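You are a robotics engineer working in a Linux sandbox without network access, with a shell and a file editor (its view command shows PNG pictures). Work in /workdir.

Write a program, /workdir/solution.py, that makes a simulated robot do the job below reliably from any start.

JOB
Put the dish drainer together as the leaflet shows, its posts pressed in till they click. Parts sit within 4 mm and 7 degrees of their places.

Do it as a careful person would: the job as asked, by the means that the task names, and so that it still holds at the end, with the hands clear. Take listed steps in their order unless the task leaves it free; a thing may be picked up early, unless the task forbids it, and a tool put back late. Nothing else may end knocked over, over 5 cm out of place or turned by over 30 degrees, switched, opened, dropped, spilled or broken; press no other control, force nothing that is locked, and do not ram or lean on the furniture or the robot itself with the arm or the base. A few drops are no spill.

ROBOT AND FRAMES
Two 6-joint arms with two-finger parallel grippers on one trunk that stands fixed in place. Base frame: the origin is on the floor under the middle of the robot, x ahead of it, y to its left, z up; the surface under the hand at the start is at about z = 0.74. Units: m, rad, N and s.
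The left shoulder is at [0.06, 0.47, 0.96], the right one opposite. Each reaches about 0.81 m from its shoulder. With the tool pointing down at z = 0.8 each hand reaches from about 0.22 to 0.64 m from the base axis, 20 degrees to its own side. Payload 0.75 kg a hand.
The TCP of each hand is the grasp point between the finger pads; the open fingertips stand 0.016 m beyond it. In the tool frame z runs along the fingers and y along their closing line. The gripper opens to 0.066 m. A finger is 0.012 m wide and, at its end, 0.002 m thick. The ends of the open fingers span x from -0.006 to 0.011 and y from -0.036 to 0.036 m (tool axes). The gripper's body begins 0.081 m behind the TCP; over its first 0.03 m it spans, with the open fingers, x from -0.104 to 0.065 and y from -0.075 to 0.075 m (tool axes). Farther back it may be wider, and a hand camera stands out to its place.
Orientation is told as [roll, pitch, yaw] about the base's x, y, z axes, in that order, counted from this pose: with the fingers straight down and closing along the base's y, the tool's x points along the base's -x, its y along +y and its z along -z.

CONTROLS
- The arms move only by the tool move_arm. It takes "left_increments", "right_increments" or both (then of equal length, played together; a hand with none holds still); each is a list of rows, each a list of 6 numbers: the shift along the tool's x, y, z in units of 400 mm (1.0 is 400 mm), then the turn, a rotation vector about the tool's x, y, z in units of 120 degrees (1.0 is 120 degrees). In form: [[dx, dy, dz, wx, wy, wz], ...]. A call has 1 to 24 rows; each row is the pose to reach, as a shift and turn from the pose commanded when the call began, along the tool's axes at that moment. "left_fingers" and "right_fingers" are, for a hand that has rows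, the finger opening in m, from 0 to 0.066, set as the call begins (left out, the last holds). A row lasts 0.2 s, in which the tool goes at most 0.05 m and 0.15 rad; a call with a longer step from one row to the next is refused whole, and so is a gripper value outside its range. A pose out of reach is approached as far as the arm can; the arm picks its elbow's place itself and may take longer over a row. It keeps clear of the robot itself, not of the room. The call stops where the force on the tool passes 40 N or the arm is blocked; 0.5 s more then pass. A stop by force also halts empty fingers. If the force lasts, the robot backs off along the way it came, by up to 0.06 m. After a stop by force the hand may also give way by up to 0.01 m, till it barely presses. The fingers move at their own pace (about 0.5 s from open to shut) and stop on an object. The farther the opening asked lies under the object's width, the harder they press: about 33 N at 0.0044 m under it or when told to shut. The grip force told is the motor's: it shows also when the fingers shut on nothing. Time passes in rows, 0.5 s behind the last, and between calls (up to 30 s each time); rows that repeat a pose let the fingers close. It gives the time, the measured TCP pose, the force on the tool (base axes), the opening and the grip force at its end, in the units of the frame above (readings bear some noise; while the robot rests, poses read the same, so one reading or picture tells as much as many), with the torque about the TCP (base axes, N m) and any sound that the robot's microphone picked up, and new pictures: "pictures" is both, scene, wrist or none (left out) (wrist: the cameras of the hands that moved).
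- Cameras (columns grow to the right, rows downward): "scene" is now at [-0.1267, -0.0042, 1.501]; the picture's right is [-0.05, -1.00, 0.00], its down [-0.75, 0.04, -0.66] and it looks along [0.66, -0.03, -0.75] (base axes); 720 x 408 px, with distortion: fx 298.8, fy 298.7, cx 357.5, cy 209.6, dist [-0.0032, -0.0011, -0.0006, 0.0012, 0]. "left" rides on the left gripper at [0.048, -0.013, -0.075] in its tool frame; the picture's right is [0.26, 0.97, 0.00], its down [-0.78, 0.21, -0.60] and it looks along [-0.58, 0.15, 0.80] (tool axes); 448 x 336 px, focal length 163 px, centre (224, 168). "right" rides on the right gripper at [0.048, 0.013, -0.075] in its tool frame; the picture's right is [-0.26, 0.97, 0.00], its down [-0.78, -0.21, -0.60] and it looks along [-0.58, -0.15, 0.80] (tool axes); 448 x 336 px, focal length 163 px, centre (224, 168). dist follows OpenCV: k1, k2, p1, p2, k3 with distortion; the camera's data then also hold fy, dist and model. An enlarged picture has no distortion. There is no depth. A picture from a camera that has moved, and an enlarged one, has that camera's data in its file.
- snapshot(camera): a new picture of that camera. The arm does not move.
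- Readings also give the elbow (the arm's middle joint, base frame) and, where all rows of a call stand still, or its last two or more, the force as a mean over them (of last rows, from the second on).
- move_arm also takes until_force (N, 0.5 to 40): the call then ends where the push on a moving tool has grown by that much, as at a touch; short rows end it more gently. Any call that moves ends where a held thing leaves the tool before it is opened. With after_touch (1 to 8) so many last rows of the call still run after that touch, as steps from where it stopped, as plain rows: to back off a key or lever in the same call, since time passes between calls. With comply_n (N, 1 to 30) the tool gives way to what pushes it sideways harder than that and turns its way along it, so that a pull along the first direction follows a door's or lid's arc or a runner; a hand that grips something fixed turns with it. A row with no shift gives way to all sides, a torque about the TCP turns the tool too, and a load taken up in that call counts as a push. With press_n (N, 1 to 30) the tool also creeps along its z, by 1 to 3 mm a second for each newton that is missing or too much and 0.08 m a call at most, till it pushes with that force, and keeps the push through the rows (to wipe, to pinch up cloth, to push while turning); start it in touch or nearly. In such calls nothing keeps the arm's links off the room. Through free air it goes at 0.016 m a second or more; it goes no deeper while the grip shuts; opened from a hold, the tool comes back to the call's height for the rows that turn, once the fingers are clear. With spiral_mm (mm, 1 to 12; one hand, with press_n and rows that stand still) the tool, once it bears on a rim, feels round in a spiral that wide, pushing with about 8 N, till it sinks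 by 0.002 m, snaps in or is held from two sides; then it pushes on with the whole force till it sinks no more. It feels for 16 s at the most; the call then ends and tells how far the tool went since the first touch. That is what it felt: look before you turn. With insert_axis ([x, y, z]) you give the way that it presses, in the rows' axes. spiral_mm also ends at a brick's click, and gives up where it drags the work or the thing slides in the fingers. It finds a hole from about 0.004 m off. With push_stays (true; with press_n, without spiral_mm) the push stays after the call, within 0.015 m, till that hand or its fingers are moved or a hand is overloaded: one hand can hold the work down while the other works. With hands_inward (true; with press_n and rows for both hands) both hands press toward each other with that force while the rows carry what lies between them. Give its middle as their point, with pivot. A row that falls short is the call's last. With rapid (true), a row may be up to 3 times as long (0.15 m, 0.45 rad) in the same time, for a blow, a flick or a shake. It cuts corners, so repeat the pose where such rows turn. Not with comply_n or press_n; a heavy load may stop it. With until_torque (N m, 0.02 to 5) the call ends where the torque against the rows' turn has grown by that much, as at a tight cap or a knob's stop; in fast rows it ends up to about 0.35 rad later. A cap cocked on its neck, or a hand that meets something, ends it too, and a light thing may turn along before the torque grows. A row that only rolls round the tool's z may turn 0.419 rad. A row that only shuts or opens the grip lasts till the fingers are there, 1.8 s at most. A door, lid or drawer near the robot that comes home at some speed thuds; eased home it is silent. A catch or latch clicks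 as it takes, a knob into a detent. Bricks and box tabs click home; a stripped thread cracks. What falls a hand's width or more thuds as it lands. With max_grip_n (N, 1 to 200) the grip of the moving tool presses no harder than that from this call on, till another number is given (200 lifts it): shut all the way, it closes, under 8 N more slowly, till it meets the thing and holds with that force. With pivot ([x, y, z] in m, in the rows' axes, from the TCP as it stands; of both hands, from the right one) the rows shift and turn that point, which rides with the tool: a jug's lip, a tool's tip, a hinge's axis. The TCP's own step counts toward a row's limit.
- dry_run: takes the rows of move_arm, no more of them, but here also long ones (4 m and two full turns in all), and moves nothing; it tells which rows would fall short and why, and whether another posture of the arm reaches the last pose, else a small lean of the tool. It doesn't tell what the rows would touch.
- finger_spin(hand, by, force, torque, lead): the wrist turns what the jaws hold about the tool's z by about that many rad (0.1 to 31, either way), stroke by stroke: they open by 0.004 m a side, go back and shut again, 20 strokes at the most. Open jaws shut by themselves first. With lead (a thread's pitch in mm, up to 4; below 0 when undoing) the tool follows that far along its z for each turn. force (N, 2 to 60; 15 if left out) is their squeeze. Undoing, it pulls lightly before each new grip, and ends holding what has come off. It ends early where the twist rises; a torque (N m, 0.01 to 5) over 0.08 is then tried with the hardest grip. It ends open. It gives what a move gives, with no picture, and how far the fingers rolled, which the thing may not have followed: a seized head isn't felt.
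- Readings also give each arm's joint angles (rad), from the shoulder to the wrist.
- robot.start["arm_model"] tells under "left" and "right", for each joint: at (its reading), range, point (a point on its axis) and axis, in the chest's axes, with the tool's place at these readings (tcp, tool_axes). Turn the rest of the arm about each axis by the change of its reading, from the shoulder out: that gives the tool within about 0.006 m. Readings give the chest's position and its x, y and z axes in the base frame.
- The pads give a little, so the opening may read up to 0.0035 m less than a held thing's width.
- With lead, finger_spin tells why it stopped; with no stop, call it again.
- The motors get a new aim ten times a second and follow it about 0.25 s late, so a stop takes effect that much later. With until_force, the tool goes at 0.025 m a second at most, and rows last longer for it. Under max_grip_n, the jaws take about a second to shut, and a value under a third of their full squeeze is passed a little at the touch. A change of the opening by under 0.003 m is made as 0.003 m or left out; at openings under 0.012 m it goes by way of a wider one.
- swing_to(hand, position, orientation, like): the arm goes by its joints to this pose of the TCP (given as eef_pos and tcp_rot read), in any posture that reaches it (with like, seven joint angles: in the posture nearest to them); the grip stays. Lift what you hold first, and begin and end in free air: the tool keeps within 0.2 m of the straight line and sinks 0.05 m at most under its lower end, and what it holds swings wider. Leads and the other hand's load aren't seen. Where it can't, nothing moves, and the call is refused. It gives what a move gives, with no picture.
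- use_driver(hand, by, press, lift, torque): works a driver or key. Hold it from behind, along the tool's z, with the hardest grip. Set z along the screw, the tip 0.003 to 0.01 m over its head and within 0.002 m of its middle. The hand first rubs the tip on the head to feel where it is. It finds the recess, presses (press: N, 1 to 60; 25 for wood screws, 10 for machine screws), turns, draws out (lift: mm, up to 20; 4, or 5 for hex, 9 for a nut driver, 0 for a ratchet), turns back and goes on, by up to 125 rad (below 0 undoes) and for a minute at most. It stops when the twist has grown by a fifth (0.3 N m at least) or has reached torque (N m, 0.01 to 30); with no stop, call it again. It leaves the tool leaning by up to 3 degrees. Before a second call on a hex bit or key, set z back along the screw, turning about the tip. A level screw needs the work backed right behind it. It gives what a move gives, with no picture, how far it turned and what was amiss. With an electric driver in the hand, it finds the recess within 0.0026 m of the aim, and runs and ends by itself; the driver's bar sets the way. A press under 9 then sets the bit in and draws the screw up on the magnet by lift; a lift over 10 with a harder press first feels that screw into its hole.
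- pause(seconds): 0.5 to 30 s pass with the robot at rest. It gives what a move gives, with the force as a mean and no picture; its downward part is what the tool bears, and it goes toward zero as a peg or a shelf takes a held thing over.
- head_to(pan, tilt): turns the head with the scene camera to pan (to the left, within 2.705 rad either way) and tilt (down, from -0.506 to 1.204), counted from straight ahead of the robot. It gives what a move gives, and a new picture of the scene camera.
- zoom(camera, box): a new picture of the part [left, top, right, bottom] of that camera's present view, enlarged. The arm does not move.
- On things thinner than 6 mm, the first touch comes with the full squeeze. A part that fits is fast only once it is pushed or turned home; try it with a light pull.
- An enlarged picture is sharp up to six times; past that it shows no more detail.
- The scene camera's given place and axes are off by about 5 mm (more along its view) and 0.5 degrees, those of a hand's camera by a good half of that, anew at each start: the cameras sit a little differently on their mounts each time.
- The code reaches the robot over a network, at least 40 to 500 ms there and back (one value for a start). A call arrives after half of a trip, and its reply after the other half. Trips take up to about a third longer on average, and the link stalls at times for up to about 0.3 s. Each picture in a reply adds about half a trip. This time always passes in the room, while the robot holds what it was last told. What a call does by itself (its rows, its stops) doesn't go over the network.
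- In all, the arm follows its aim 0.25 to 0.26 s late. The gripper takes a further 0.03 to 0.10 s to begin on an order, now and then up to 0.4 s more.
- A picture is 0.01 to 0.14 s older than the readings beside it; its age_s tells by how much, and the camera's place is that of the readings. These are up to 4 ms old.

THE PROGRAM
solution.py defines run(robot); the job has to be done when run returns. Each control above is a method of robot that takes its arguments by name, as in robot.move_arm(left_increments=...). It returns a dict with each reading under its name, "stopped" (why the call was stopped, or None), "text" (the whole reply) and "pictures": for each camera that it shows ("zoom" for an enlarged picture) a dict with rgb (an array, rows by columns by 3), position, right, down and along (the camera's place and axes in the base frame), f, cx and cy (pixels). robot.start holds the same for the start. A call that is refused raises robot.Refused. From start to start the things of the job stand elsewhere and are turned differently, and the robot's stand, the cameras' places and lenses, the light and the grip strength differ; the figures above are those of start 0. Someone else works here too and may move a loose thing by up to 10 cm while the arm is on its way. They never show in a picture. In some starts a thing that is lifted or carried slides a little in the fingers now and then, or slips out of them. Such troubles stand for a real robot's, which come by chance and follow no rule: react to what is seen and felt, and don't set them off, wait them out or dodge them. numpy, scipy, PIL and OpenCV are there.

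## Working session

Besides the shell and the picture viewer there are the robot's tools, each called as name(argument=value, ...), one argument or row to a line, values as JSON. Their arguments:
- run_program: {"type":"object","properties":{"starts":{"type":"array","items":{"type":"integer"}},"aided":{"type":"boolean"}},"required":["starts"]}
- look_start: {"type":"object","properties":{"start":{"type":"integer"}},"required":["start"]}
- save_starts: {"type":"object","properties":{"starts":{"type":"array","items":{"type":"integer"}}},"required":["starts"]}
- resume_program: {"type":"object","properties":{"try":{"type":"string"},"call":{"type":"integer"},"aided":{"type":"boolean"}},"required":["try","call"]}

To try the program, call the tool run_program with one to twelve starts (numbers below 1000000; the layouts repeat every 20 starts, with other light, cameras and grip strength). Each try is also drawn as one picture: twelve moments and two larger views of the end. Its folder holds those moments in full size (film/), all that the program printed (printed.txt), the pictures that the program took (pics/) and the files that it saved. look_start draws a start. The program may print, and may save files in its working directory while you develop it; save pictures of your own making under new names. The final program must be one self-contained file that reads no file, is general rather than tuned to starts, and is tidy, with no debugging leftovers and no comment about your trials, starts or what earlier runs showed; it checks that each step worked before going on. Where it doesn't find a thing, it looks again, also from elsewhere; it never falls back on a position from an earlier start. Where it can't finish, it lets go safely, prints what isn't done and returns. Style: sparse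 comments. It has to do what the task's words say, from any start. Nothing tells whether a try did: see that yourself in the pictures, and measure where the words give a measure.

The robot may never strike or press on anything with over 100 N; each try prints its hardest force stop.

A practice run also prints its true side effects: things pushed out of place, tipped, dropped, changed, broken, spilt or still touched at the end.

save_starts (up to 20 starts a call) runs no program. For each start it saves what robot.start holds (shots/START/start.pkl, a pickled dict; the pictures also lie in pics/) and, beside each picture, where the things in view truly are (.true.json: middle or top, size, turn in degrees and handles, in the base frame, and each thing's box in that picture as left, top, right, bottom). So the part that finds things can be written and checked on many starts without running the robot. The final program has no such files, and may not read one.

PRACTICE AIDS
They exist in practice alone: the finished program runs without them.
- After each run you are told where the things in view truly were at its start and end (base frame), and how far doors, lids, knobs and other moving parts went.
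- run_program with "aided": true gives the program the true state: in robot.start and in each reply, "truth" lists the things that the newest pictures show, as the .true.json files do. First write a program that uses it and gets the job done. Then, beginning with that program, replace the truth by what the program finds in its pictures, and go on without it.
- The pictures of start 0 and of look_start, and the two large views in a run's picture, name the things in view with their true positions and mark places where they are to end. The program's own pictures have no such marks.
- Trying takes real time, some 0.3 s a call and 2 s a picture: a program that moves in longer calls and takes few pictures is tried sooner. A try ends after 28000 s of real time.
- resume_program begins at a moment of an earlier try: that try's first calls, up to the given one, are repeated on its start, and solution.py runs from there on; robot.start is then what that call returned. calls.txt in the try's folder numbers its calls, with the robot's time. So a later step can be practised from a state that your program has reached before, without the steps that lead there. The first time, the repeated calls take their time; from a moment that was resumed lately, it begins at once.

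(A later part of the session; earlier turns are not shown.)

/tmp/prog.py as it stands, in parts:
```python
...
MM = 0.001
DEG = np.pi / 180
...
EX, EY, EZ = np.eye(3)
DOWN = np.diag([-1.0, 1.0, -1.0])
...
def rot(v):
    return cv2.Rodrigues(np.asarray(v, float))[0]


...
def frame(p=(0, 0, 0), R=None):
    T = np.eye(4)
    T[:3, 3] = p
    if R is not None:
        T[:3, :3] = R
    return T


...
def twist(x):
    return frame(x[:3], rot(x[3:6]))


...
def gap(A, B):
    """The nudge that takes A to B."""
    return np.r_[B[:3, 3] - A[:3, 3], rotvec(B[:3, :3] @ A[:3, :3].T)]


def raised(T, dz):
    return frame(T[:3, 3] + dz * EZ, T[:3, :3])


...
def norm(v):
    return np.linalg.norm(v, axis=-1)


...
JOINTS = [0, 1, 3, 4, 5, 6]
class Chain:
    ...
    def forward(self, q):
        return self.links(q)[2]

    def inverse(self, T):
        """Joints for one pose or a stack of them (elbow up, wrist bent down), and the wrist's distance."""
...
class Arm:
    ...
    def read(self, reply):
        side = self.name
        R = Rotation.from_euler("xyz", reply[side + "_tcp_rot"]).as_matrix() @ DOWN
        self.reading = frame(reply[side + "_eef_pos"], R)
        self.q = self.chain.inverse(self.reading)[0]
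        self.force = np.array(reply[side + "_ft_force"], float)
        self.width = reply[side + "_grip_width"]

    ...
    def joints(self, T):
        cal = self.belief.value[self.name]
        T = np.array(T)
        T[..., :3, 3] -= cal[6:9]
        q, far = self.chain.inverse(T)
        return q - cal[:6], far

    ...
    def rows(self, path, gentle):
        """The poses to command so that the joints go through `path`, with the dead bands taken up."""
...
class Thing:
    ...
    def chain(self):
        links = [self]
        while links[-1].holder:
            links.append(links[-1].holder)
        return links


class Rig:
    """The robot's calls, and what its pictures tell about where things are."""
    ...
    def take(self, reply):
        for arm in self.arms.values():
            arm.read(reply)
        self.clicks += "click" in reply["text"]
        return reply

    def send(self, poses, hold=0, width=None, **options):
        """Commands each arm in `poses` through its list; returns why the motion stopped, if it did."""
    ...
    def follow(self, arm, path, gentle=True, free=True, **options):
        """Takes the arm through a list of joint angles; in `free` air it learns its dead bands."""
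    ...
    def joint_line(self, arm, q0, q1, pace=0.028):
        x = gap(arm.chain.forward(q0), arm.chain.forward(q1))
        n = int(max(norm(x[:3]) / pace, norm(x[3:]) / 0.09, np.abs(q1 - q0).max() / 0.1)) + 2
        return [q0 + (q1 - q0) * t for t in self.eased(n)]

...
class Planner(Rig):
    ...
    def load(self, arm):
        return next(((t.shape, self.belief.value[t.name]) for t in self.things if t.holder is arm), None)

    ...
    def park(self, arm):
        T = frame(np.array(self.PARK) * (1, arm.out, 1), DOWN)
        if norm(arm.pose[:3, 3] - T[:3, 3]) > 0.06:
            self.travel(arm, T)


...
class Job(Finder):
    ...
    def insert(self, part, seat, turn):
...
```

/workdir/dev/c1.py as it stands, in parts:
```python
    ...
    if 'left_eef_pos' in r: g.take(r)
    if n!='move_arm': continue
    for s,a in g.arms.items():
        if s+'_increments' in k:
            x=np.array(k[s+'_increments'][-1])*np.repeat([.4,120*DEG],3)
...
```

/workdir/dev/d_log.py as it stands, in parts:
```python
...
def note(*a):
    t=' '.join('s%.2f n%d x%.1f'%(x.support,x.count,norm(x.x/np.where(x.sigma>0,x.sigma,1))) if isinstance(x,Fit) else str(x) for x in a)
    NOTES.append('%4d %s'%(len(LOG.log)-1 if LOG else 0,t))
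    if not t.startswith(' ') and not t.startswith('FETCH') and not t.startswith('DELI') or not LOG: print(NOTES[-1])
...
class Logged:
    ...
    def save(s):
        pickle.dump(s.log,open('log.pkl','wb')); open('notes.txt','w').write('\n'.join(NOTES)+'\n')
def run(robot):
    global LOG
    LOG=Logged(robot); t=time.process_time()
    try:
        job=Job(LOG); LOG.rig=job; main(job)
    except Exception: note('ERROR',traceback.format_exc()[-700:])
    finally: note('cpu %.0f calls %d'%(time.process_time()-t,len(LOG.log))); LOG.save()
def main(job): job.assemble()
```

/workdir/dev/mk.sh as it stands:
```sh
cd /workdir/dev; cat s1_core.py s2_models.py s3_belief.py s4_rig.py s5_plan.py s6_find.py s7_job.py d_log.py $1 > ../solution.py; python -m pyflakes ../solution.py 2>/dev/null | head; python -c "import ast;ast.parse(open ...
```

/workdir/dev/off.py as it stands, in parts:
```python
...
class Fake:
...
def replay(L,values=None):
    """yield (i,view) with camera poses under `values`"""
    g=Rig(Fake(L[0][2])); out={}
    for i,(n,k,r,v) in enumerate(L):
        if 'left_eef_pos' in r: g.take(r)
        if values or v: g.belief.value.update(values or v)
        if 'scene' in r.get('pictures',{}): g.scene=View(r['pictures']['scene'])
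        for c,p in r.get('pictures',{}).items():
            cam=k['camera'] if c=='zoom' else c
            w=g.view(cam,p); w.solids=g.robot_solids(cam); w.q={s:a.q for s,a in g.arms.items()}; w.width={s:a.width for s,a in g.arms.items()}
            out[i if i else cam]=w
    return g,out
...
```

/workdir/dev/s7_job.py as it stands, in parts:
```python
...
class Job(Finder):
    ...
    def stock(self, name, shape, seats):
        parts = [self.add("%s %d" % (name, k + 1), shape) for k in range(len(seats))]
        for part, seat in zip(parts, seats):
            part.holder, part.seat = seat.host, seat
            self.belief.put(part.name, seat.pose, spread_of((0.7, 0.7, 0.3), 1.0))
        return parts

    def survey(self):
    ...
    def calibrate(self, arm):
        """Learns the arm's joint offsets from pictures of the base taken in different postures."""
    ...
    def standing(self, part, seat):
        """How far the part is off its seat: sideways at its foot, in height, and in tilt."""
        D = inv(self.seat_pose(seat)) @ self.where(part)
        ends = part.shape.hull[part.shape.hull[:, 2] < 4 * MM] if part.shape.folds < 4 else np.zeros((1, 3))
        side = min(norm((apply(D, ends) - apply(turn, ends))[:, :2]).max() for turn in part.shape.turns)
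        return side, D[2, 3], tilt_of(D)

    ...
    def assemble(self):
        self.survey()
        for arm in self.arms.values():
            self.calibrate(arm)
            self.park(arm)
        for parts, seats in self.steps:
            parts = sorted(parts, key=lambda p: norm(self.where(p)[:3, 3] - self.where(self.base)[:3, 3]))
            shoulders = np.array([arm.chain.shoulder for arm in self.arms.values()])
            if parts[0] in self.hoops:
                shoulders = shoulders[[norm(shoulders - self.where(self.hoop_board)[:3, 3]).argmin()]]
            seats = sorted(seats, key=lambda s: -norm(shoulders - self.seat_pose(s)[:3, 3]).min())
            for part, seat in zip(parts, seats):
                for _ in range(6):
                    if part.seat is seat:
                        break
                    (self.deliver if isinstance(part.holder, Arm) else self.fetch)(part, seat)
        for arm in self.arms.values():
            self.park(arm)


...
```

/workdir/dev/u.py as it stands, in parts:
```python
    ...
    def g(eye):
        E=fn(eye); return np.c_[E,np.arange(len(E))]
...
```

```bash
cd /workdir/dev; cat >> d_log.py <<'EOF'
import io,types
class _P(pickle.Pickler):
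    def persistent_id(s,o):
        if isinstance(o,type) and globals().get(o.__name__) is o and o.__module__==Job.__module__: return ('c',o.__name__)
        if o is LOG: return ('log',)
        if isinstance(o,View): o.cache={}
class _U(pickle.Unpickler):
    def persistent_load(s,p): return LOG if p[0]=='log' else globals()[p[1]]
def checkpoint(job):
    if LOG: _P(open('state_%d.pkl'%(len(LOG.log)-1+OFFSET),'wb')).dump(job)
OFFSET=0; RESUME=None
def run(robot):
    global LOG,OFFSET
    LOG=Logged(robot); t=time.process_time()
    try:
        if RESUME:
            import glob
            job=_U(open(glob.glob('/workdir/runs/%s*/state_%d.pkl'%RESUME)[0],'rb')).load(); OFFSET=RESUME[1]
        else: job=Job(LOG)
        LOG.rig=job; main(job)
    except Exception: note('ERROR',traceback.format_exc()[-700:])
    finally: note('cpu %.0f calls %d'%(time.process_time()-t,len(LOG.log))); LOG.save()
EOF
python - <<'EOF'
s=open('d_log.py').read()
a=s.index('def run(robot):'); b=s.index('def main(job)')
s=s[:a]+s[b:]
s=s.replace("len(LOG.log)-1 if LOG else 0","len(LOG.log)-1+OFFSET if LOG else 0")
open('d_log.py','w').write(s)
s=open('s7_job.py').read()
s=s.replace('''        self.survey()
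        for arm in self.arms.values():
            self.calibrate(arm)
            self.park(arm)
        for parts''','''        if not self.base.known:
            self.survey()
            for arm in self.arms.values():
                self.calibrate(arm)
                self.park(arm)
        for parts''')
s=s.replace('''            for part, seat in zip(parts, seats):
''','''            seats = [s for s in seats if not any(p.seat is s for p in parts)]
            parts = [p for p in parts if not (p.seat and p.seat.host in (self.base, self.cup))]
            for part, seat in zip(parts, seats):
                checkpoint(self)  # DEV
''')
open('s7_job.py','w').write(s)
EOF
cat > x2.py <<'EOF'

def extra(self,part,seat):
    if part not in self.posts: return
    arm=part.holder
    for k in range(10):
        if self.clicks>getattr(self,'c0',0): break
        st=self.send({arm:[raised(arm.command,-0.0015),raised(arm.command,-0.003)]},hold=1)
        note('  press',k,np.array(self.standing(part,seat))/(MM,MM,DEG),arm.force,arm.lead*1e3,st)
        if st or norm(arm.force)>32: break
    self.c0=self.clicks
    self.follow(arm,[arm.q+1e-3*(arm.joints(raised(arm.pose,0.001))[0]-arm.q)],free=False) 
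    self.send({arm:[arm.reading]},hold=1)
Job.extra=extra
def main(job):
    job.assemble()
EOF
sh mk.sh x2.py
```

```text
(no output)
```

run_program(
  starts=[14],
  aided=true,
)

```text
start 14: the program ran to its end; ended at 250 s after 135 calls; force stops 0; side effects: drainer hoop is still touched; picture: runs/010_start14/film.png
truly, at the start (base frame, m): drainer base middle [0.43, 0.015, 0.753], turned -90.0 degrees; plate hoop middle [0.393, 0.427, 0.794], turned -97.0 degrees; plate hoop middle [0.389, 0.391, 0.794], turned -97.0 degrees; plate hoop middle [0.384, 0.355, 0.794], turned -97.0 degrees; plate hoop middle [0.38, 0.319, 0.794], turned -97.0 degrees; plate hoop middle [0.376, 0.284, 0.794], turned -97.0 degrees; plate hoop middle [0.371, 0.248, 0.794], turned -97.0 degrees; teal cutlery cup middle [0.324, -0.407, 0.79], turned -102.0 degrees; cup divider middle [0.399, -0.217, 0.8], turned -89.0 degrees; cup divider middle [0.347, -0.218, 0.8], turned -89.0 degrees; yellow sponge dish middle [0.43, -0.308, 0.763], turned 8.0 degrees; teal glass post middle [0.504, -0.218, 0.807], turned -89.0 degrees; teal glass post middle [0.505, -0.274, 0.807], turned -89.0 degrees; teal glass post middle [0.506, -0.33, 0.807], turned -89.0 degrees; teal glass post middle [0.507, -0.386, 0.807], turned -89.0 degrees; hoop board middle [0.382, 0.337, 0.758], turned -97.0 degrees
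truly, at the end (base frame, m): drainer base middle [0.43, 0.015, 0.753], turned -90.0 degrees; plate hoop middle [0.392, 0.427, 0.794], turned -97.0 degrees; plate hoop middle [0.388, 0.391, 0.794], turned -97.0 degrees; plate hoop middle [0.383, 0.355, 0.794], turned -97.0 degrees; plate hoop middle [0.394, 0.071, 0.82], turned 90.0 degrees; plate hoop middle [0.398, 0.038, 0.792], turned 90.0 degrees; plate hoop middle [0.398, -0.004, 0.769], turned 54.0 degrees; teal cutlery cup middle [0.324, -0.407, 0.79], turned -102.0 degrees; cup divider middle [0.399, -0.217, 0.8], turned -89.0 degrees; cup divider middle [0.347, -0.218, 0.8], turned -89.0 degrees; yellow sponge dish middle [0.43, -0.308, 0.763], turned 8.0 degrees; teal glass post middle [0.504, -0.218, 0.807], turned -89.0 degrees; teal glass post middle [0.505, -0.274, 0.807], turned -89.0 degrees; teal glass post middle [0.506, -0.33, 0.807], turned -89.0 degrees; teal glass post middle [0.507, -0.386, 0.807], turned -89.0 degrees; hoop board middle [0.381, 0.337, 0.758], turned -97.0 degrees
  68 PLACED hoop 1 [4.27 0.05 1.58]
  94 PLACED hoop 2 [ 0.74 -1.78  0.65]
 135 ERROR , line 1774, in run
    LOG.rig=job; main(job)
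                 ~~~~^^^^^
  File "solution.py", line 1791, in main
    job.assemble()
    ~~~~~~~~~~~~^^
  File "solution.py", line 1723, in assemble
    (self.deliver if isinstance(part.holder, Arm) else self.fetch)(part, seat)
    ~~~~~~~~~~~~~~~~~~~~~~~~~~~~~~~~~~~~~~~~~~~~~~~~~~~~~~~~~~~~~~^^^^^^^^^^^^
  File "solution.py", line 1702, in deliver
    self.insert(part, seat, inv(shape.turns[s]) if False else shape.turns[s])
    ~~~~~~~~~~~^^^^^^^^^^^^^^^^^^^^^^^^^^^^^^^^^^^^^^^^^^^^^^^^^^^^^^^^^^^^^^
  File "solution.py", line 1641, in insert
    raise Trouble("the %s does not go in" % part.name)
<run_path>.Trouble: the hoop 3 does not go in

 135 cpu 32 calls 136
```

```bash
cd /workdir; cat runs/010_start14/notes.txt | cut -c1-160 | awk '$1>=32'
```

```text
  32 FETCH hoop 1 left [0.08  inf] lean 12 [ 0.   -2.1  89.54]
  32   route left h 0.74 short 0.0
  36   see hoop board ['scene'] 0 s0.77 n304 x0.8
  36   see hoop 1 ['left', 'scene'] 0 s0.70 n250 x1.2
  39   at grasp [0.35 1.61 0.02] [-0.12  0.18  0.21]
  41   grip 3.0 [3.86 0.05 1.75]
  42   route left h 0.81 short 0.0
  46   see base ['left', 'scene'] 0 s0.86 n801 x1.1
  46   see hoop 1 ['left', 'scene'] 0 s0.61 n142 x2.7
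  46   standing [ 8.19 33.87  4.31]
  47   8 [ 4.03 13.89  0.91] [ 4.  -8.  -1.5]
  48   c5.0 [ 1.33 20.16  0.26] [ 1.9 -3.1 -2.4]
  49   c3.0 [ 1.94 23.82  0.77] [ 5.4 -6.7 -1.7]
  50   c2.5 [ 1.12 21.22  0.66] [ 2.3 -5.9 -1.9]
  51   c2.0 [ 0.64 20.94  0.67] [ 4.  -6.3 -0.6]
  52   in [ 4.67 18.07  0.97] [-2.3  3.5  0.3]
  54   see base ['left', 'scene'] 0 s0.86 n672 x0.9
  54   see hoop 1 ['left', 'scene'] 0 s0.31 n133 x1.6
  54   see hoop 1 ['left', 'scene'] 1 s0.66 n138 x1.9
  54   standing [20.99 21.87 12.16]
  57   see base ['left', 'scene'] 0 s0.85 n708 x1.5
  57   see hoop 1 ['left', 'scene'] 0 s0.40 n142 x2.4
  57   standing [ 4.5  35.68  2.13]
  58   8 [ 1.03 30.38  0.19] [-5.5  7.9 -0.6]
  59   c5.0 [ 1.03 23.69  0.42] [-4.1  7.5 -0.7]
  60   c3.0 [ 0.34 20.79  0.63] [-2.4  4.5  0.8]
  61   in [ 2.79 11.43  0.3 ] [  5.7 -10.3  -1.9]
  62   down [ 1.62 -0.41  0.29] [-1.6  3.3 -0.1]
  64   see base ['left', 'scene'] 0 s0.85 n542 x0.8
  64   see hoop 1 ['left', 'scene'] 0 s0.47 n115 x1.9
  64   standing [4.27 0.05 1.58]
  68   see hoop 1 ['left', 'scene'] 0 s0.20 n196 x1.4
  68   see hoop 1 ['left', 'scene'] 1 s0.22 n214 x2.5
  68 PLACED hoop 1 [4.27 0.05 1.58]
  68 FETCH hoop 2 left [0.13  inf] lean 17 [ 0.94 -2.1  89.44]
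  68   route left h 0.87 short 0.0
  72   see hoop board ['scene'] 0 s0.75 n306 x2.4
  72   see hoop 2 ['left', 'scene'] 0 s0.77 n250 x0.7
  75   at grasp [0.17 0.17 0.85] [ 0.22  0.03 -0.23]
  76   grip 3.0 [0.17 0.17 0.85]
  77   route left h 0.81 short 0.0
  81   see base ['left', 'scene'] 0 s0.81 n702 x0.8
  81   see hoop 2 ['left', 'scene'] 0 s0.68 n133 x1.2
  81   standing [ 3.38 33.46  1.69]
  82   8 [ 3.7  24.35  0.61] [-2.3  5.1 -0.1]
  83   c5.0 [ 2.27 23.    0.27] [-1.8  2.3  1. ]
  84   c3.0 [ 1.47 22.37  0.15] [ 0.1 -0.4 -0.3]
  85   c2.5 [ 1.45 21.11  0.31] [-2.4  1.  -0.5]
  86   c2.0 [ 0.47 19.55  0.35] [-2.1  3.   0.2]
  87   in [ 0.29 12.24  0.14] [ 0.5 -2.   1.3]
  88   down [ 0.88 -1.99  0.11] [ 0.4 -0.1  2.9]
  90   see base ['left', 'scene'] 0 s0.76 n517 x0.8
  90   see hoop 2 ['left', 'scene'] 0 s0.63 n106 x1.2
  90   standing [ 1.29 -2.1   0.69]
  94   see hoop 2 ['left', 'scene'] 0 s0.69 n233 x0.8
  94 PLACED hoop 2 [ 0.74 -1.78  0.65]
  94 FETCH hoop 3 left [0.24  inf] lean 17 [ 0.94 -2.1  89.44]
  94   route left h 0.74 short 0.0
  98   see hoop board ['scene'] 0 s0.77 n318 x1.0
  98   see hoop 3 ['left', 'scene'] 0 s0.73 n250 x0.8
 101   at grasp [ 1.03  1.02 -0.77] [ 0.1  -0.3   0.19]
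 103   grip 3.0 [ 1.93 -0.59  0.96]
 104   route left h 0.83 short 0.0
 108   see base ['left', 'scene'] 0 s0.78 n661 x0.7
 108   see hoop 3 ['left', 'scene'] 0 s0.80 n140 x0.5
 108   standing [ 0.65 33.58  0.3 ]
 109   8 [ 1.83 26.37  0.23] [1.  0.1 1.1]
 110   c5.0 [ 2.17 21.62  0.26] [ 0.1 -0.2  0.4]
 111   c3.0 [ 0.58 20.78  0.27] [ 0.  -0.1  1.6]
 112   in [ 0.99 15.78  0.31] [ 2.1 -1.3  8.6]
 114   see base ['left', 'scene'] 0 s0.74 n549 x1.0
 114   see hoop 3 ['left', 'scene'] 0 s0.78 n134 x1.0
 114   standing [ 1.1  16.03  0.72]
 117   see base ['left', 'scene'] 0 s0.78 n621 x1.0
 117   see hoop 3 ['left', 'scene'] 0 s0.82 n140 x0.4
 117   standing [ 1.68 28.93  0.51]
 118   8 [ 1.59 23.98  0.41] [ 0.7 -1.4  1. ]
 119   c5.0 [ 2.23 22.27  0.41] [0.2 0.3 0.6]
 120   c3.0 [ 0.75 21.18  0.2 ] [ 0.3 -0.9  0.2]
 121   in [ 2.41 15.08  0.42] [-1.1  2.6  3.7]
 123   see base ['left', 'scene'] 0 s0.73 n560 x0.7
 123   see hoop 3 ['left', 'scene'] 0 s0.78 n135 x0.7
 123   standing [ 2.52 15.18  1.  ]
 126   see base ['left', 'scene'] 0 s0.78 n646 x0.7
 126   see hoop 3 ['left', 'scene'] 0 s0.78 n137 x1.2
 126   standing [ 1.08 31.26  0.37]
 127   8 [ 0.75 28.13  0.16] [-3.3  3.2  0.4]
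 128   c5.0 [ 0.78 23.89  0.1 ] [-1.6  2.3  1. ]
 129   c3.0 [ 1.08 20.73  0.43] [-1.7  3.2  1.2]
 130   c2.5 [ 1.25 20.27  0.31] [-2.5  3.5 -0.6]
 131   c2.0 [ 0.44 20.14  0.5 ] [-2.4  3.5 -0.7]
 132   in [ 4.55 16.27  0.55] [-0.7 -2.2  9.9]
 134   see base ['left', 'scene'] 0 s0.76 n545 x0.7
 134   see hoop 3 ['left', 'scene'] 0 s0.73 n129 x1.7
 134   standing [ 2.26 16.38  1.22]
 135 ERROR , line 1774, in run
    LOG.rig=job; main(job)
                 ~~~~^^^^^
  File "solution.py", line 1791, in main
    job.assemble()
    ~~~~~~~~~~~~^^
  File "solution.py", line 1723, in assemble
    ~~~~~~~~~~~~~~~~~~~~~~~~~~~~~~~~~~~~~~~~~~~~~~~~~~~~~~~~~~~~~~^^^^^^^^^^^^
  File "solution.py", line 1702, in deliver
    self.insert(part, seat, inv(shape.turns[s]) if False else shape.turns[s])
    ~~~~~~~~~~~^^^^^^^^^^^^^^^^^^^^^^^^^^^^^^^^^^^^^^^^^^^^^^^^^^^^^^^^^^^^^^
  File "solution.py", line 1641, in insert
    raise Trouble("the %s does not go in" % part.name)
<run_path>.Trouble: the hoop 3 does not go in
 135 cpu 32 calls 136
```

View /workdir/runs/010_start14/film.png

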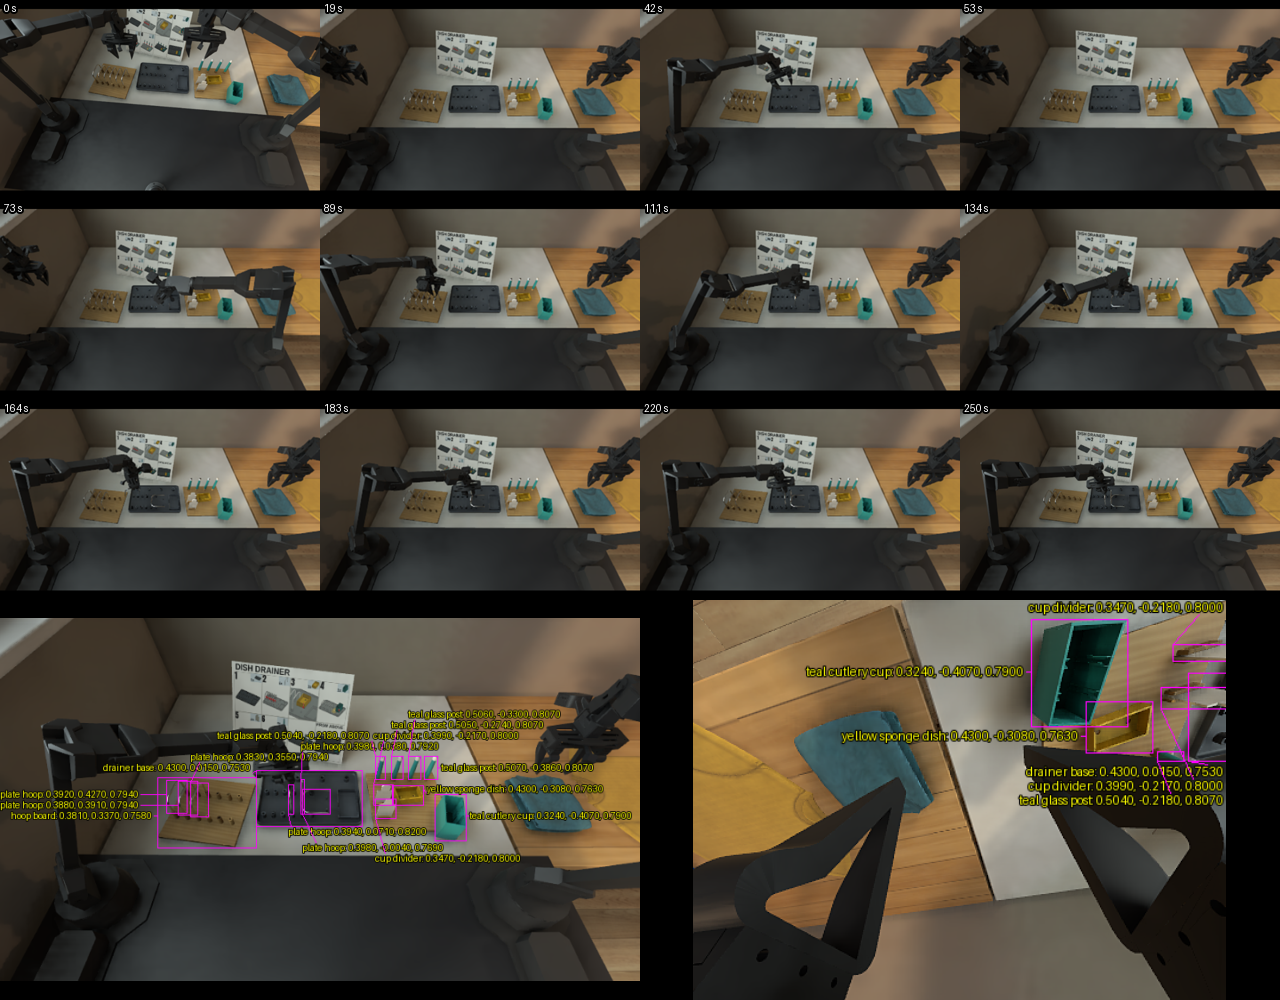

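```bash
cd /workdir/dev; cat > c2.py <<'EOF'
from off import *
np.set_printoptions(precision=1,suppress=True,linewidth=220,formatter={'float':lambda v:'%6.1f'%v})
L=load(sys.argv[1]); g=Rig(Fake(L[0][2])); lo,hi=int(sys.argv[2]),int(sys.argv[3])
for i,(n,k,r,v) in enumerate(L):
    q0={s:a.q for s,a in g.arms.items()}
    if 'left_eef_pos' in r: g.take(r)
    if n!='move_arm': continue
    for s,a in g.arms.items():
        if s+'_increments' in k:
            C=np.array([a.command]+[a.command@twist(np.array(x)*np.repeat([.4,120*DEG],3)) for x in k[s+'_increments']])
            Q=a.chain.inverse(C)[0]
            a.command=C[-1] if not r['stopped'] else a.reading
            if lo<=i<=hi: print(i,s[0],'n%2d'%(len(C)-1),'dcmd',(Q[-1]-Q[0])*1e3,'dq',(a.q-q0[s])*1e3,'lead',(Q[-1]-a.q)*1e3,'t%.1f'%r['clock'])
EOF
python c2.py 010 37 62; python c2.py 010 104 133
```

```text
37 l n 5 dcmd [   7.0   31.9   39.3   -2.2  -57.0   -2.3] dq [   5.6   30.3   29.2   -1.5  -56.5   -8.9] lead [   2.4   12.5    4.9   -3.5   -2.5    1.4] t89.4
38 l n 4 dcmd [   0.0    5.2   11.9   -0.0  -13.0    6.4] dq [  -0.2    6.2   10.1    0.1  -10.6    0.7] lead [   2.6   11.6    6.6   -3.6   -4.9    7.2] t90.9
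39 l n 6 dcmd [   4.9   28.2   42.6    5.5  -70.8   -8.9] dq [   9.5   28.8   42.2    1.8  -72.9    1.4] lead [  -2.0   11.0    7.1    0.1   -2.7   -3.2] t92.7
40 l n 5 dcmd [   0.5    0.0   -0.0   -0.0   16.1   -0.0] dq [   1.6    2.0    5.9   -0.4    6.6   -4.3] lead [  -3.1    9.0    1.2    0.5    6.8    1.2] t94.4
41 l n 6 dcmd [   0.0    0.0    0.0    0.0    0.0    0.0] dq [  -1.3    0.3    0.6   -0.4    4.9    0.5] lead [  -1.8    8.7    0.6    0.9    1.9    0.7] t96.4
42 l n 8 dcmd [   6.1  -91.7  -47.5   -8.8  114.3   17.0] dq [  -0.1  -62.2  -35.3   -2.9  103.8    9.9] lead [   4.4  -20.8  -11.6   -5.0   12.5    7.7] t98.6
43 l n24 dcmd [ 243.3  270.4 -513.0 -160.2   80.5 2233.1] dq [ 244.8  244.5 -526.6 -162.4   99.2 2233.3] lead [   2.9    5.2    2.0   -2.8   -6.3    7.5] t104.2
44 l n20 dcmd [ 165.8  208.5 -265.3 -111.2  -80.7 1525.2] dq [ 165.8  214.9 -285.3 -115.6  -68.0 1530.2] lead [   2.9   -1.2   22.0    1.5  -19.0    2.5] t108.8
47 l n 5 dcmd [  18.1  -52.4   91.6  -71.0 -105.4   58.6] dq [  18.5  -15.6  106.4  -67.3 -117.5   60.0] lead [   2.5  -38.0    7.2   -2.2   -6.8    1.1] t111.3
48 l n 4 dcmd [   0.0  -15.1    0.0   -3.5   -4.3    3.5] dq [   2.2   -9.9   -1.0   -6.0   -0.6    5.5] lead [   0.4  -43.2    8.2    0.3  -10.6   -0.9] t112.8
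49 l n 4 dcmd [   0.0    0.0   -0.0   -4.5   -3.0    3.2] dq [   0.2   -6.0    0.9   -8.4   -5.5    5.1] lead [   0.2  -37.2    7.3    4.2   -8.0   -2.7] t114.2
50 l n 4 dcmd [  -0.0    0.0   12.7    0.9   -8.7   -0.0] dq [   0.2   -4.1   16.2    0.1  -10.4   -1.2] lead [  -0.1  -33.1    3.7    5.1   -6.4   -1.5] t115.6
51 l n 4 dcmd [  -0.0   -0.0    5.8    1.0   -8.0    4.0] dq [   0.2   -0.5    1.9    0.7   -3.1    0.4] lead [  -0.3  -32.6    7.6    5.4  -11.3    2.1] t117.1
52 l n 7 dcmd [  -1.3   51.8  -23.2    8.5   -0.9   -6.0] dq [   0.3    9.4   -8.1    7.2  -11.6   -3.1] lead [  -1.9    9.8   -7.5    6.6   -0.6   -0.8] t119.1
55 l n 8 dcmd [  17.3  196.2 -433.8  -42.3  433.1  -93.5] dq [  13.7  207.2 -446.9  -35.8  433.1  -95.0] lead [   1.7   -1.2    5.5    0.2   -0.5    0.7] t122.3
58 l n 5 dcmd [  -1.2   58.2  -91.7   -1.3   62.2  -32.1] dq [   0.1   48.5  -75.9   -2.0   55.7  -27.6] lead [   0.4    8.5  -10.2    0.8    6.0   -3.8] t124.8
59 l n 4 dcmd [   0.0   18.8  -13.0   -3.6   -0.0    0.0] dq [  -0.1   25.9  -27.3   -6.7    6.9   -3.5] lead [   0.4    1.5    4.0    4.0   -0.9   -0.3] t126.2
60 l n 4 dcmd [  -0.0    5.6    0.0    4.2   -0.0    3.5] dq [   0.8   11.5  -12.9    0.7    7.9   -0.7] lead [  -0.4   -4.5   17.0    7.5   -8.8    3.9] t127.7
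61 l n 6 dcmd [  -1.4  -61.0   66.0    5.5  -59.1   12.9] dq [  -0.5  -20.5   69.2   11.0  -59.4   14.2] lead [  -1.2  -45.0   13.7    2.0   -8.5    2.6] t129.6
62 l n 6 dcmd [  -0.0   49.0   32.1   -3.9  -39.4   12.1] dq [  -1.4   -0.9   41.5   -1.8  -41.1    8.8] lead [   0.1    4.9    4.4   -0.0   -6.8    5.9] t131.4
104 l n 8 dcmd [   2.3 -108.1  -47.0   16.2  110.5  -23.3] dq [   4.8  -73.2  -34.3    9.1   99.3  -12.5] lead [  -2.6  -21.1  -10.7    0.0    9.9   -3.9] t207.1
105 l n24 dcmd [ 209.6   85.0 -243.4   54.2 -146.6 2076.2] dq [ 203.4   56.5 -257.0   55.0 -123.8 2064.6] lead [   3.5    7.4    3.0   -0.8  -12.9    7.7] t212.8
106 l n21 dcmd [ 149.8  143.1  -54.5   22.0 -314.9 1526.0] dq [ 151.9  145.3  -64.0   23.3 -320.0 1532.3] lead [   1.5    5.2   12.5   -2.1   -7.8    1.3] t217.6
109 l n 4 dcmd [   3.3   14.7    1.3   -8.6   -9.6   13.9] dq [   3.0   11.4    5.5  -11.1  -10.3   10.9] lead [   1.8    8.5    8.3    0.4   -7.1    4.4] t219.9
110 l n 4 dcmd [  -0.0    6.3    0.0    8.5   -8.8    1.0] dq [   2.3    8.8    2.1    6.7  -10.9    5.4] lead [  -0.5    6.0    6.2    2.3   -5.0   -0.0] t221.3
111 l n 4 dcmd [   0.0    2.2    0.0  -12.6   -4.4    5.0] dq [  -0.3    1.2    2.2   -9.7   -8.5    3.9] lead [  -0.2    7.0    4.0   -0.7   -0.9    1.0] t222.8
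112 l n 5 dcmd [  -2.2   14.5   11.8    7.5  -20.3   -7.2] dq [   1.3    6.9    6.8   -0.1  -15.1    2.3] lead [  -3.7   14.7    9.1    6.9   -6.1   -8.5] t224.4
115 l n 7 dcmd [  -1.0  -71.8  -17.4    3.9   28.7   -5.6] dq [  -1.8  -23.4   -5.1    8.7   23.0   -7.4] lead [  -2.9  -33.8   -3.3    2.2   -0.5   -6.6] t227.2
118 l n 4 dcmd [   5.0   42.7   21.9  -12.1  -20.3   12.8] dq [  -0.6    5.6    8.5   -5.8  -13.4    1.9] lead [   2.6    3.3   10.1   -4.1   -7.3    4.3] t229.5
119 l n 4 dcmd [   0.0    4.1   -0.0   -0.0   -5.3    0.0] dq [   0.9    0.8    4.9   -0.8   -5.6    1.8] lead [   1.8    6.6    5.2   -3.3   -7.0    2.5] t230.9
120 l n 4 dcmd [   0.0    2.6    0.0   -1.5   -9.0    1.5] dq [   0.5    2.5    1.9   -6.8  -14.1    5.8] lead [   1.3    6.7    3.3    1.9   -1.9   -1.8] t232.4
121 l n 7 dcmd [  -0.3   14.6   13.8    3.4  -21.7   -3.0] dq [  -3.0    6.4   12.3   -1.2  -21.9   -7.0] lead [   4.0   15.0    4.7    6.5   -1.8    2.2] t234.4
124 l n 6 dcmd [   1.0  -57.6  -48.6    1.8   74.6   -5.6] dq [   1.6  -13.4  -40.6    4.0   78.3   -0.9] lead [   3.3  -29.2   -3.3    4.3   -5.4   -2.5] t237.1
127 l n 5 dcmd [   0.5   48.6   -7.8   -5.6   -0.5    5.9] dq [   3.7    8.6   -4.2   -1.6   -0.4    5.2] lead [   0.1   10.8   -6.9    0.2   -5.6   -1.8] t239.5
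128 l n 4 dcmd [   0.0    8.1    0.0   -3.6   -5.1    2.8] dq [   1.1    8.9   -0.7   -3.2   -4.1    4.8] lead [  -0.9   10.1   -6.2   -0.2   -6.6   -3.8] t240.9
129 l n 4 dcmd [  -0.0    5.1    0.0   -2.9   -2.6    0.0] dq [  -0.6    6.6   -0.2   -6.3   -4.1    0.7] lead [  -0.3    8.6   -5.9    3.1   -5.0   -4.5] t242.4
130 l n 4 dcmd [   0.0    0.0   -0.0    5.6    0.0   -2.8] dq [   0.5    2.4   -2.3    4.2   -1.7   -7.9] lead [  -0.8    6.3   -3.7    4.5   -3.3    0.7] t243.8
131 l n 4 dcmd [   0.0    0.0   -0.0   -0.0    8.0    4.1] dq [  -0.4    1.3   -3.0   -0.7    7.9    8.3] lead [  -0.4    4.9   -0.6    5.2   -3.2   -3.5] t245.3
132 l n 6 dcmd [  -2.8   11.0   30.1    3.6  -37.0   -4.1] dq [   2.3    4.2   10.2    5.0  -31.7    1.2] lead [  -5.5   11.7   19.3    3.9   -8.5   -8.8] t247.1
```

```bash
cd /workdir/dev; cat > c3.py <<'EOF'
from off import *
np.set_printoptions(precision=1,suppress=True,linewidth=220,formatter={'float':lambda v:'%6.1f'%v})
L=load(sys.argv[1]); g=Rig(Fake(L[0][2])); lo,hi=int(sys.argv[2]),int(sys.argv[3])
for i,(n,k,r,v) in enumerate(L):
    if 'left_eef_pos' in r: g.take(r)
    else: continue
    if lo<=i<=hi:
      o=[]
      for s,a in g.arms.items():
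        qj=np.array(r[s+'_joint angles'])[JOINTS]
        o+=[(qj-a.q)*1e3, gap(a.chain.forward(qj),a.reading)[:3]*1e3]
      print(i,n[:4],*o)
EOF
python c3.py 010 37 62; python - <<'EOF'
import sys; sys.path.insert(0,'/workdir/dev')
from u import load
L=load('010')
for i in (47,48,49,50,51):
    r=L[i][2]; print(r['left_eef_pos'],r['left_tcp_rot'],r['left_joint angles'],r['right_eef_pos'],r['right_tcp_rot'],r['right_joint angles'])
EOF
```

```text
37 move [  -0.2   -1.5    1.7    0.1   -1.4   -0.6] [   0.1   -0.2   -0.2] [  -0.6    0.3   -2.3   -0.5    1.5   -0.1] [  -0.2    0.3   -0.6]
38 move [  -0.1   -0.7    0.5   -0.1   -0.8   -1.3] [  -0.1   -0.0   -0.1] [  -0.5    0.6   -2.6   -0.5    1.5   -0.0] [  -0.3    0.3   -0.6]
39 move [  -0.5    0.6    0.3   -0.8    0.1    0.3] [  -0.0   -0.4    0.3] [  -0.2    1.3   -2.9   -0.5    3.1    0.2] [  -0.1    0.2   -0.5]
40 move [  -0.2   -0.4    1.4   -0.4   -0.5   -2.3] [   0.2   -0.3    0.2] [  -0.5   -0.3   -2.3   -0.5    3.0   -0.0] [   0.1    0.2   -0.8]
41 move [   1.1   -0.7    0.8   -1.0   -0.4   -0.8] [   0.3    0.1   -0.1] [   1.0   -0.4   -1.9   -0.4    2.0    1.7] [  -0.1   -0.2   -0.7]
42 move [   1.2   -0.5   -0.9   -0.2    1.8    0.2] [   0.2    0.3   -0.5] [   0.2   -1.4   -0.0   -0.4    1.1    0.9] [   0.3   -0.1   -0.4]
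43 move [   0.4   -1.0    0.7   -1.8    0.5   -1.1] [   0.0   -0.3   -0.3] [   0.6   -0.2   -1.3   -1.1    2.1   -0.5] [   0.1    0.0   -0.4]
44 move [   0.5   -0.8    1.1   -0.2   -1.4   -0.3] [   0.2    0.3   -0.2] [  -0.8    0.3   -1.1    1.1    1.2   -2.3] [  -0.1    0.0   -0.2]
47 move [  -0.9    0.8   -2.4   -0.9    3.1   -1.3] [  -0.6   -0.5   -0.3] [  -1.8   -1.6   -0.8    1.1    0.8   -2.3] [   0.1    0.2   -0.7]
48 move [  -1.1   -0.3   -1.4    0.1    1.7   -1.8] [  -0.6   -0.3   -0.6] [  -1.7   -0.4   -0.9    1.1   -0.3   -2.3] [  -0.2    0.3   -0.4]
49 move [   0.7    0.7   -0.3   -0.5    0.2    0.2] [   0.3    0.2    0.3] [  -1.7   -0.4   -0.9    1.1   -0.3   -2.3] [  -0.2    0.3   -0.4]
50 move [   0.5    0.7   -2.5   -0.6    1.6   -1.7] [  -0.1    0.3   -0.4] [  -1.2    0.9   -1.7    0.4    1.1   -1.7] [  -0.2    0.3   -0.3]
51 move [   0.2    1.2   -1.5    0.7    1.7   -2.0] [   0.2    0.1    0.3] [  -1.6    1.0   -1.8    0.4    1.1   -4.0] [  -0.2    0.4   -0.3]
52 move [  -0.1    0.8   -2.4    0.5    1.3   -3.0] [  -0.1    0.3   -0.3] [  -1.5    1.4   -1.8    0.4    0.7   -3.9] [  -0.3    0.4   -0.2]
55 move [   0.2    1.5   -3.5    1.3    2.3   -1.9] [   0.3    0.3   -0.1] [  -1.5   -0.6   -1.5    0.4    0.4   -3.9] [  -0.1    0.4   -0.6]
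58 move [   0.1    0.1    0.4    1.3    0.6   -0.3] [   0.3   -0.0    0.2] [  -1.5   -0.5   -1.2    0.4    0.1   -3.9] [  -0.1    0.4   -0.5]
59 move [   0.1    4.2   -7.3    1.0    4.7   -1.8] [   0.2    0.2    0.3] [  -1.5   -0.5   -0.9    0.4   -0.3   -3.9] [  -0.1    0.4   -0.4]
60 move [  -0.7   -2.3    2.6    0.3   -1.2   -1.1] [  -0.3   -0.2   -0.6] [  -1.3   -0.2   -1.2    0.4   -0.3   -3.8] [  -0.2    0.4   -0.4]
61 move [  -0.2   -0.9    1.4    0.3    0.2   -2.3] [   0.1   -0.2   -0.1] [  -0.3   -0.5   -0.6    0.5   -0.7   -0.8] [  -0.2    0.1   -0.3]
62 move [   1.2    3.0   -7.1    0.1    4.3   -2.1] [   0.4    0.7   -0.3] [  -0.3   -0.5   -0.6    0.5   -0.7   -0.8] [  -0.2    0.1   -0.3]
[0.4047, 0.0129, 0.8505] [0.047, -0.293, 0.019] [1.019, 0.819, 0.0, 1.021, -0.297, 1.208, 1.138] [0.3125, -0.5512, 1.0189] [0.035, 0.018, 0.019] [-0.333, -0.281, 0.0, 2.005, 0.028, 1.445, -0.356]
[0.4054, 0.0114, 0.8568] [0.038, -0.304, 0.023] [1.021, 0.808, 0.0, 1.021, -0.302, 1.206, 1.143] [0.3122, -0.5511, 1.0192] [0.035, 0.018, 0.019] [-0.333, -0.281, 0.0, 2.005, 0.028, 1.445, -0.356]
[0.4073, 0.0107, 0.8605] [0.031, -0.316, 0.026] [1.023, 0.803, 0.0, 1.023, -0.311, 1.199, 1.15] [0.3122, -0.5511, 1.0192] [0.035, 0.018, 0.019] [-0.333, -0.281, 0.0, 2.005, 0.028, 1.445, -0.356]
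[0.406, 0.0121, 0.8579] [0.033, -0.314, 0.021] [1.023, 0.799, 0.0, 1.037, -0.311, 1.19, 1.147] [0.3122, -0.5511, 1.0193] [0.035, 0.016, 0.019] [-0.333, -0.281, 0.0, 2.005, 0.028, 1.445, -0.356]
[0.4058, 0.0118, 0.8576] [0.031, -0.314, 0.021] [1.023, 0.799, 0.0, 1.04, -0.309, 1.187, 1.147] [0.3122, -0.551, 1.0193] [0.035, 0.016, 0.019] [-0.333, -0.281, 0.0, 2.005, 0.028, 1.445, -0.358]
```

```bash
cd /workdir/dev; cat > x3.py <<'EOF'

def main(job):
    a=job.arms['left']
    job.send({job.arms['right']:job.arms['right'].rows(job.joint_line(job.arms['right'],job.arms['right'].q,job.arms['right'].joints(frame((.32,-.55,1.02),DOWN))[0]),False)})
    T=frame((0.40,0.07,0.93),rot((0,-17*DEG,0))@DOWN)
    job.follow(a,job.joint_line(a,a.q,a.joints(T)[0]),False)
    for n,c in ((4,10),(1,8),(24,5)):
        for k in range(c): job.send({a:[a.command]*n})
    for k in range(3): job.take(job.robot.pause(seconds=5))
    for d in (-EZ,EZ,EY,EX):
        for k in range(24): job.send({a:[frame(d*.0005)@a.command,frame(d*.001)@a.command]})
EOF
sh mk.sh x3.py
```

```text
(no output)
```

run_program(
  starts=[14],
  aided=true,
)

```text
start 14: the program ran to its end; ended at 170 s after 124 calls; force stops 0; side effects: none; picture: runs/011_start14/film.png
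truly, at the start (base frame, m): drainer base middle [0.43, 0.015, 0.753], turned -90.0 degrees; plate hoop middle [0.393, 0.427, 0.794], turned -97.0 degrees; plate hoop middle [0.389, 0.391, 0.794], turned -97.0 degrees; plate hoop middle [0.384, 0.355, 0.794], turned -97.0 degrees; plate hoop middle [0.38, 0.319, 0.794], turned -97.0 degrees; plate hoop middle [0.376, 0.284, 0.794], turned -97.0 degrees; plate hoop middle [0.371, 0.248, 0.794], turned -97.0 degrees; teal cutlery cup middle [0.324, -0.407, 0.79], turned -102.0 degrees; cup divider middle [0.399, -0.217, 0.8], turned -89.0 degrees; cup divider middle [0.347, -0.218, 0.8], turned -89.0 degrees; yellow sponge dish middle [0.43, -0.308, 0.763], turned 8.0 degrees; teal glass post middle [0.504, -0.218, 0.807], turned -89.0 degrees; teal glass post middle [0.505, -0.274, 0.807], turned -89.0 degrees; teal glass post middle [0.506, -0.33, 0.807], turned -89.0 degrees; teal glass post middle [0.507, -0.386, 0.807], turned -89.0 degrees; hoop board middle [0.382, 0.337, 0.758], turned -97.0 degrees
truly, at the end (base frame, m): drainer base middle [0.43, 0.015, 0.753], turned -90.0 degrees; plate hoop middle [0.393, 0.427, 0.794], turned -97.0 degrees; plate hoop middle [0.389, 0.391, 0.794], turned -97.0 degrees; plate hoop middle [0.384, 0.355, 0.794], turned -97.0 degrees; plate hoop middle [0.38, 0.319, 0.794], turned -97.0 degrees; plate hoop middle [0.376, 0.284, 0.794], turned -97.0 degrees; plate hoop middle [0.371, 0.248, 0.794], turned -97.0 degrees; teal cutlery cup middle [0.324, -0.407, 0.79], turned -102.0 degrees; cup divider middle [0.399, -0.217, 0.8], turned -89.0 degrees; cup divider middle [0.347, -0.218, 0.8], turned -89.0 degrees; yellow sponge dish middle [0.43, -0.308, 0.763],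 turned 8.0 degrees; teal glass post middle [0.504, -0.218, 0.807], turned -89.0 degrees; teal glass post middle [0.505, -0.274, 0.807], turned -89.0 degrees; teal glass post middle [0.506, -0.33, 0.807], turned -89.0 degrees; teal glass post middle [0.507, -0.386, 0.807], turned -89.0 degrees; drainer leaflet middle [0.72, 0.088, 0.873], turned -101.0 degrees
 124 cpu 0 calls 125
```

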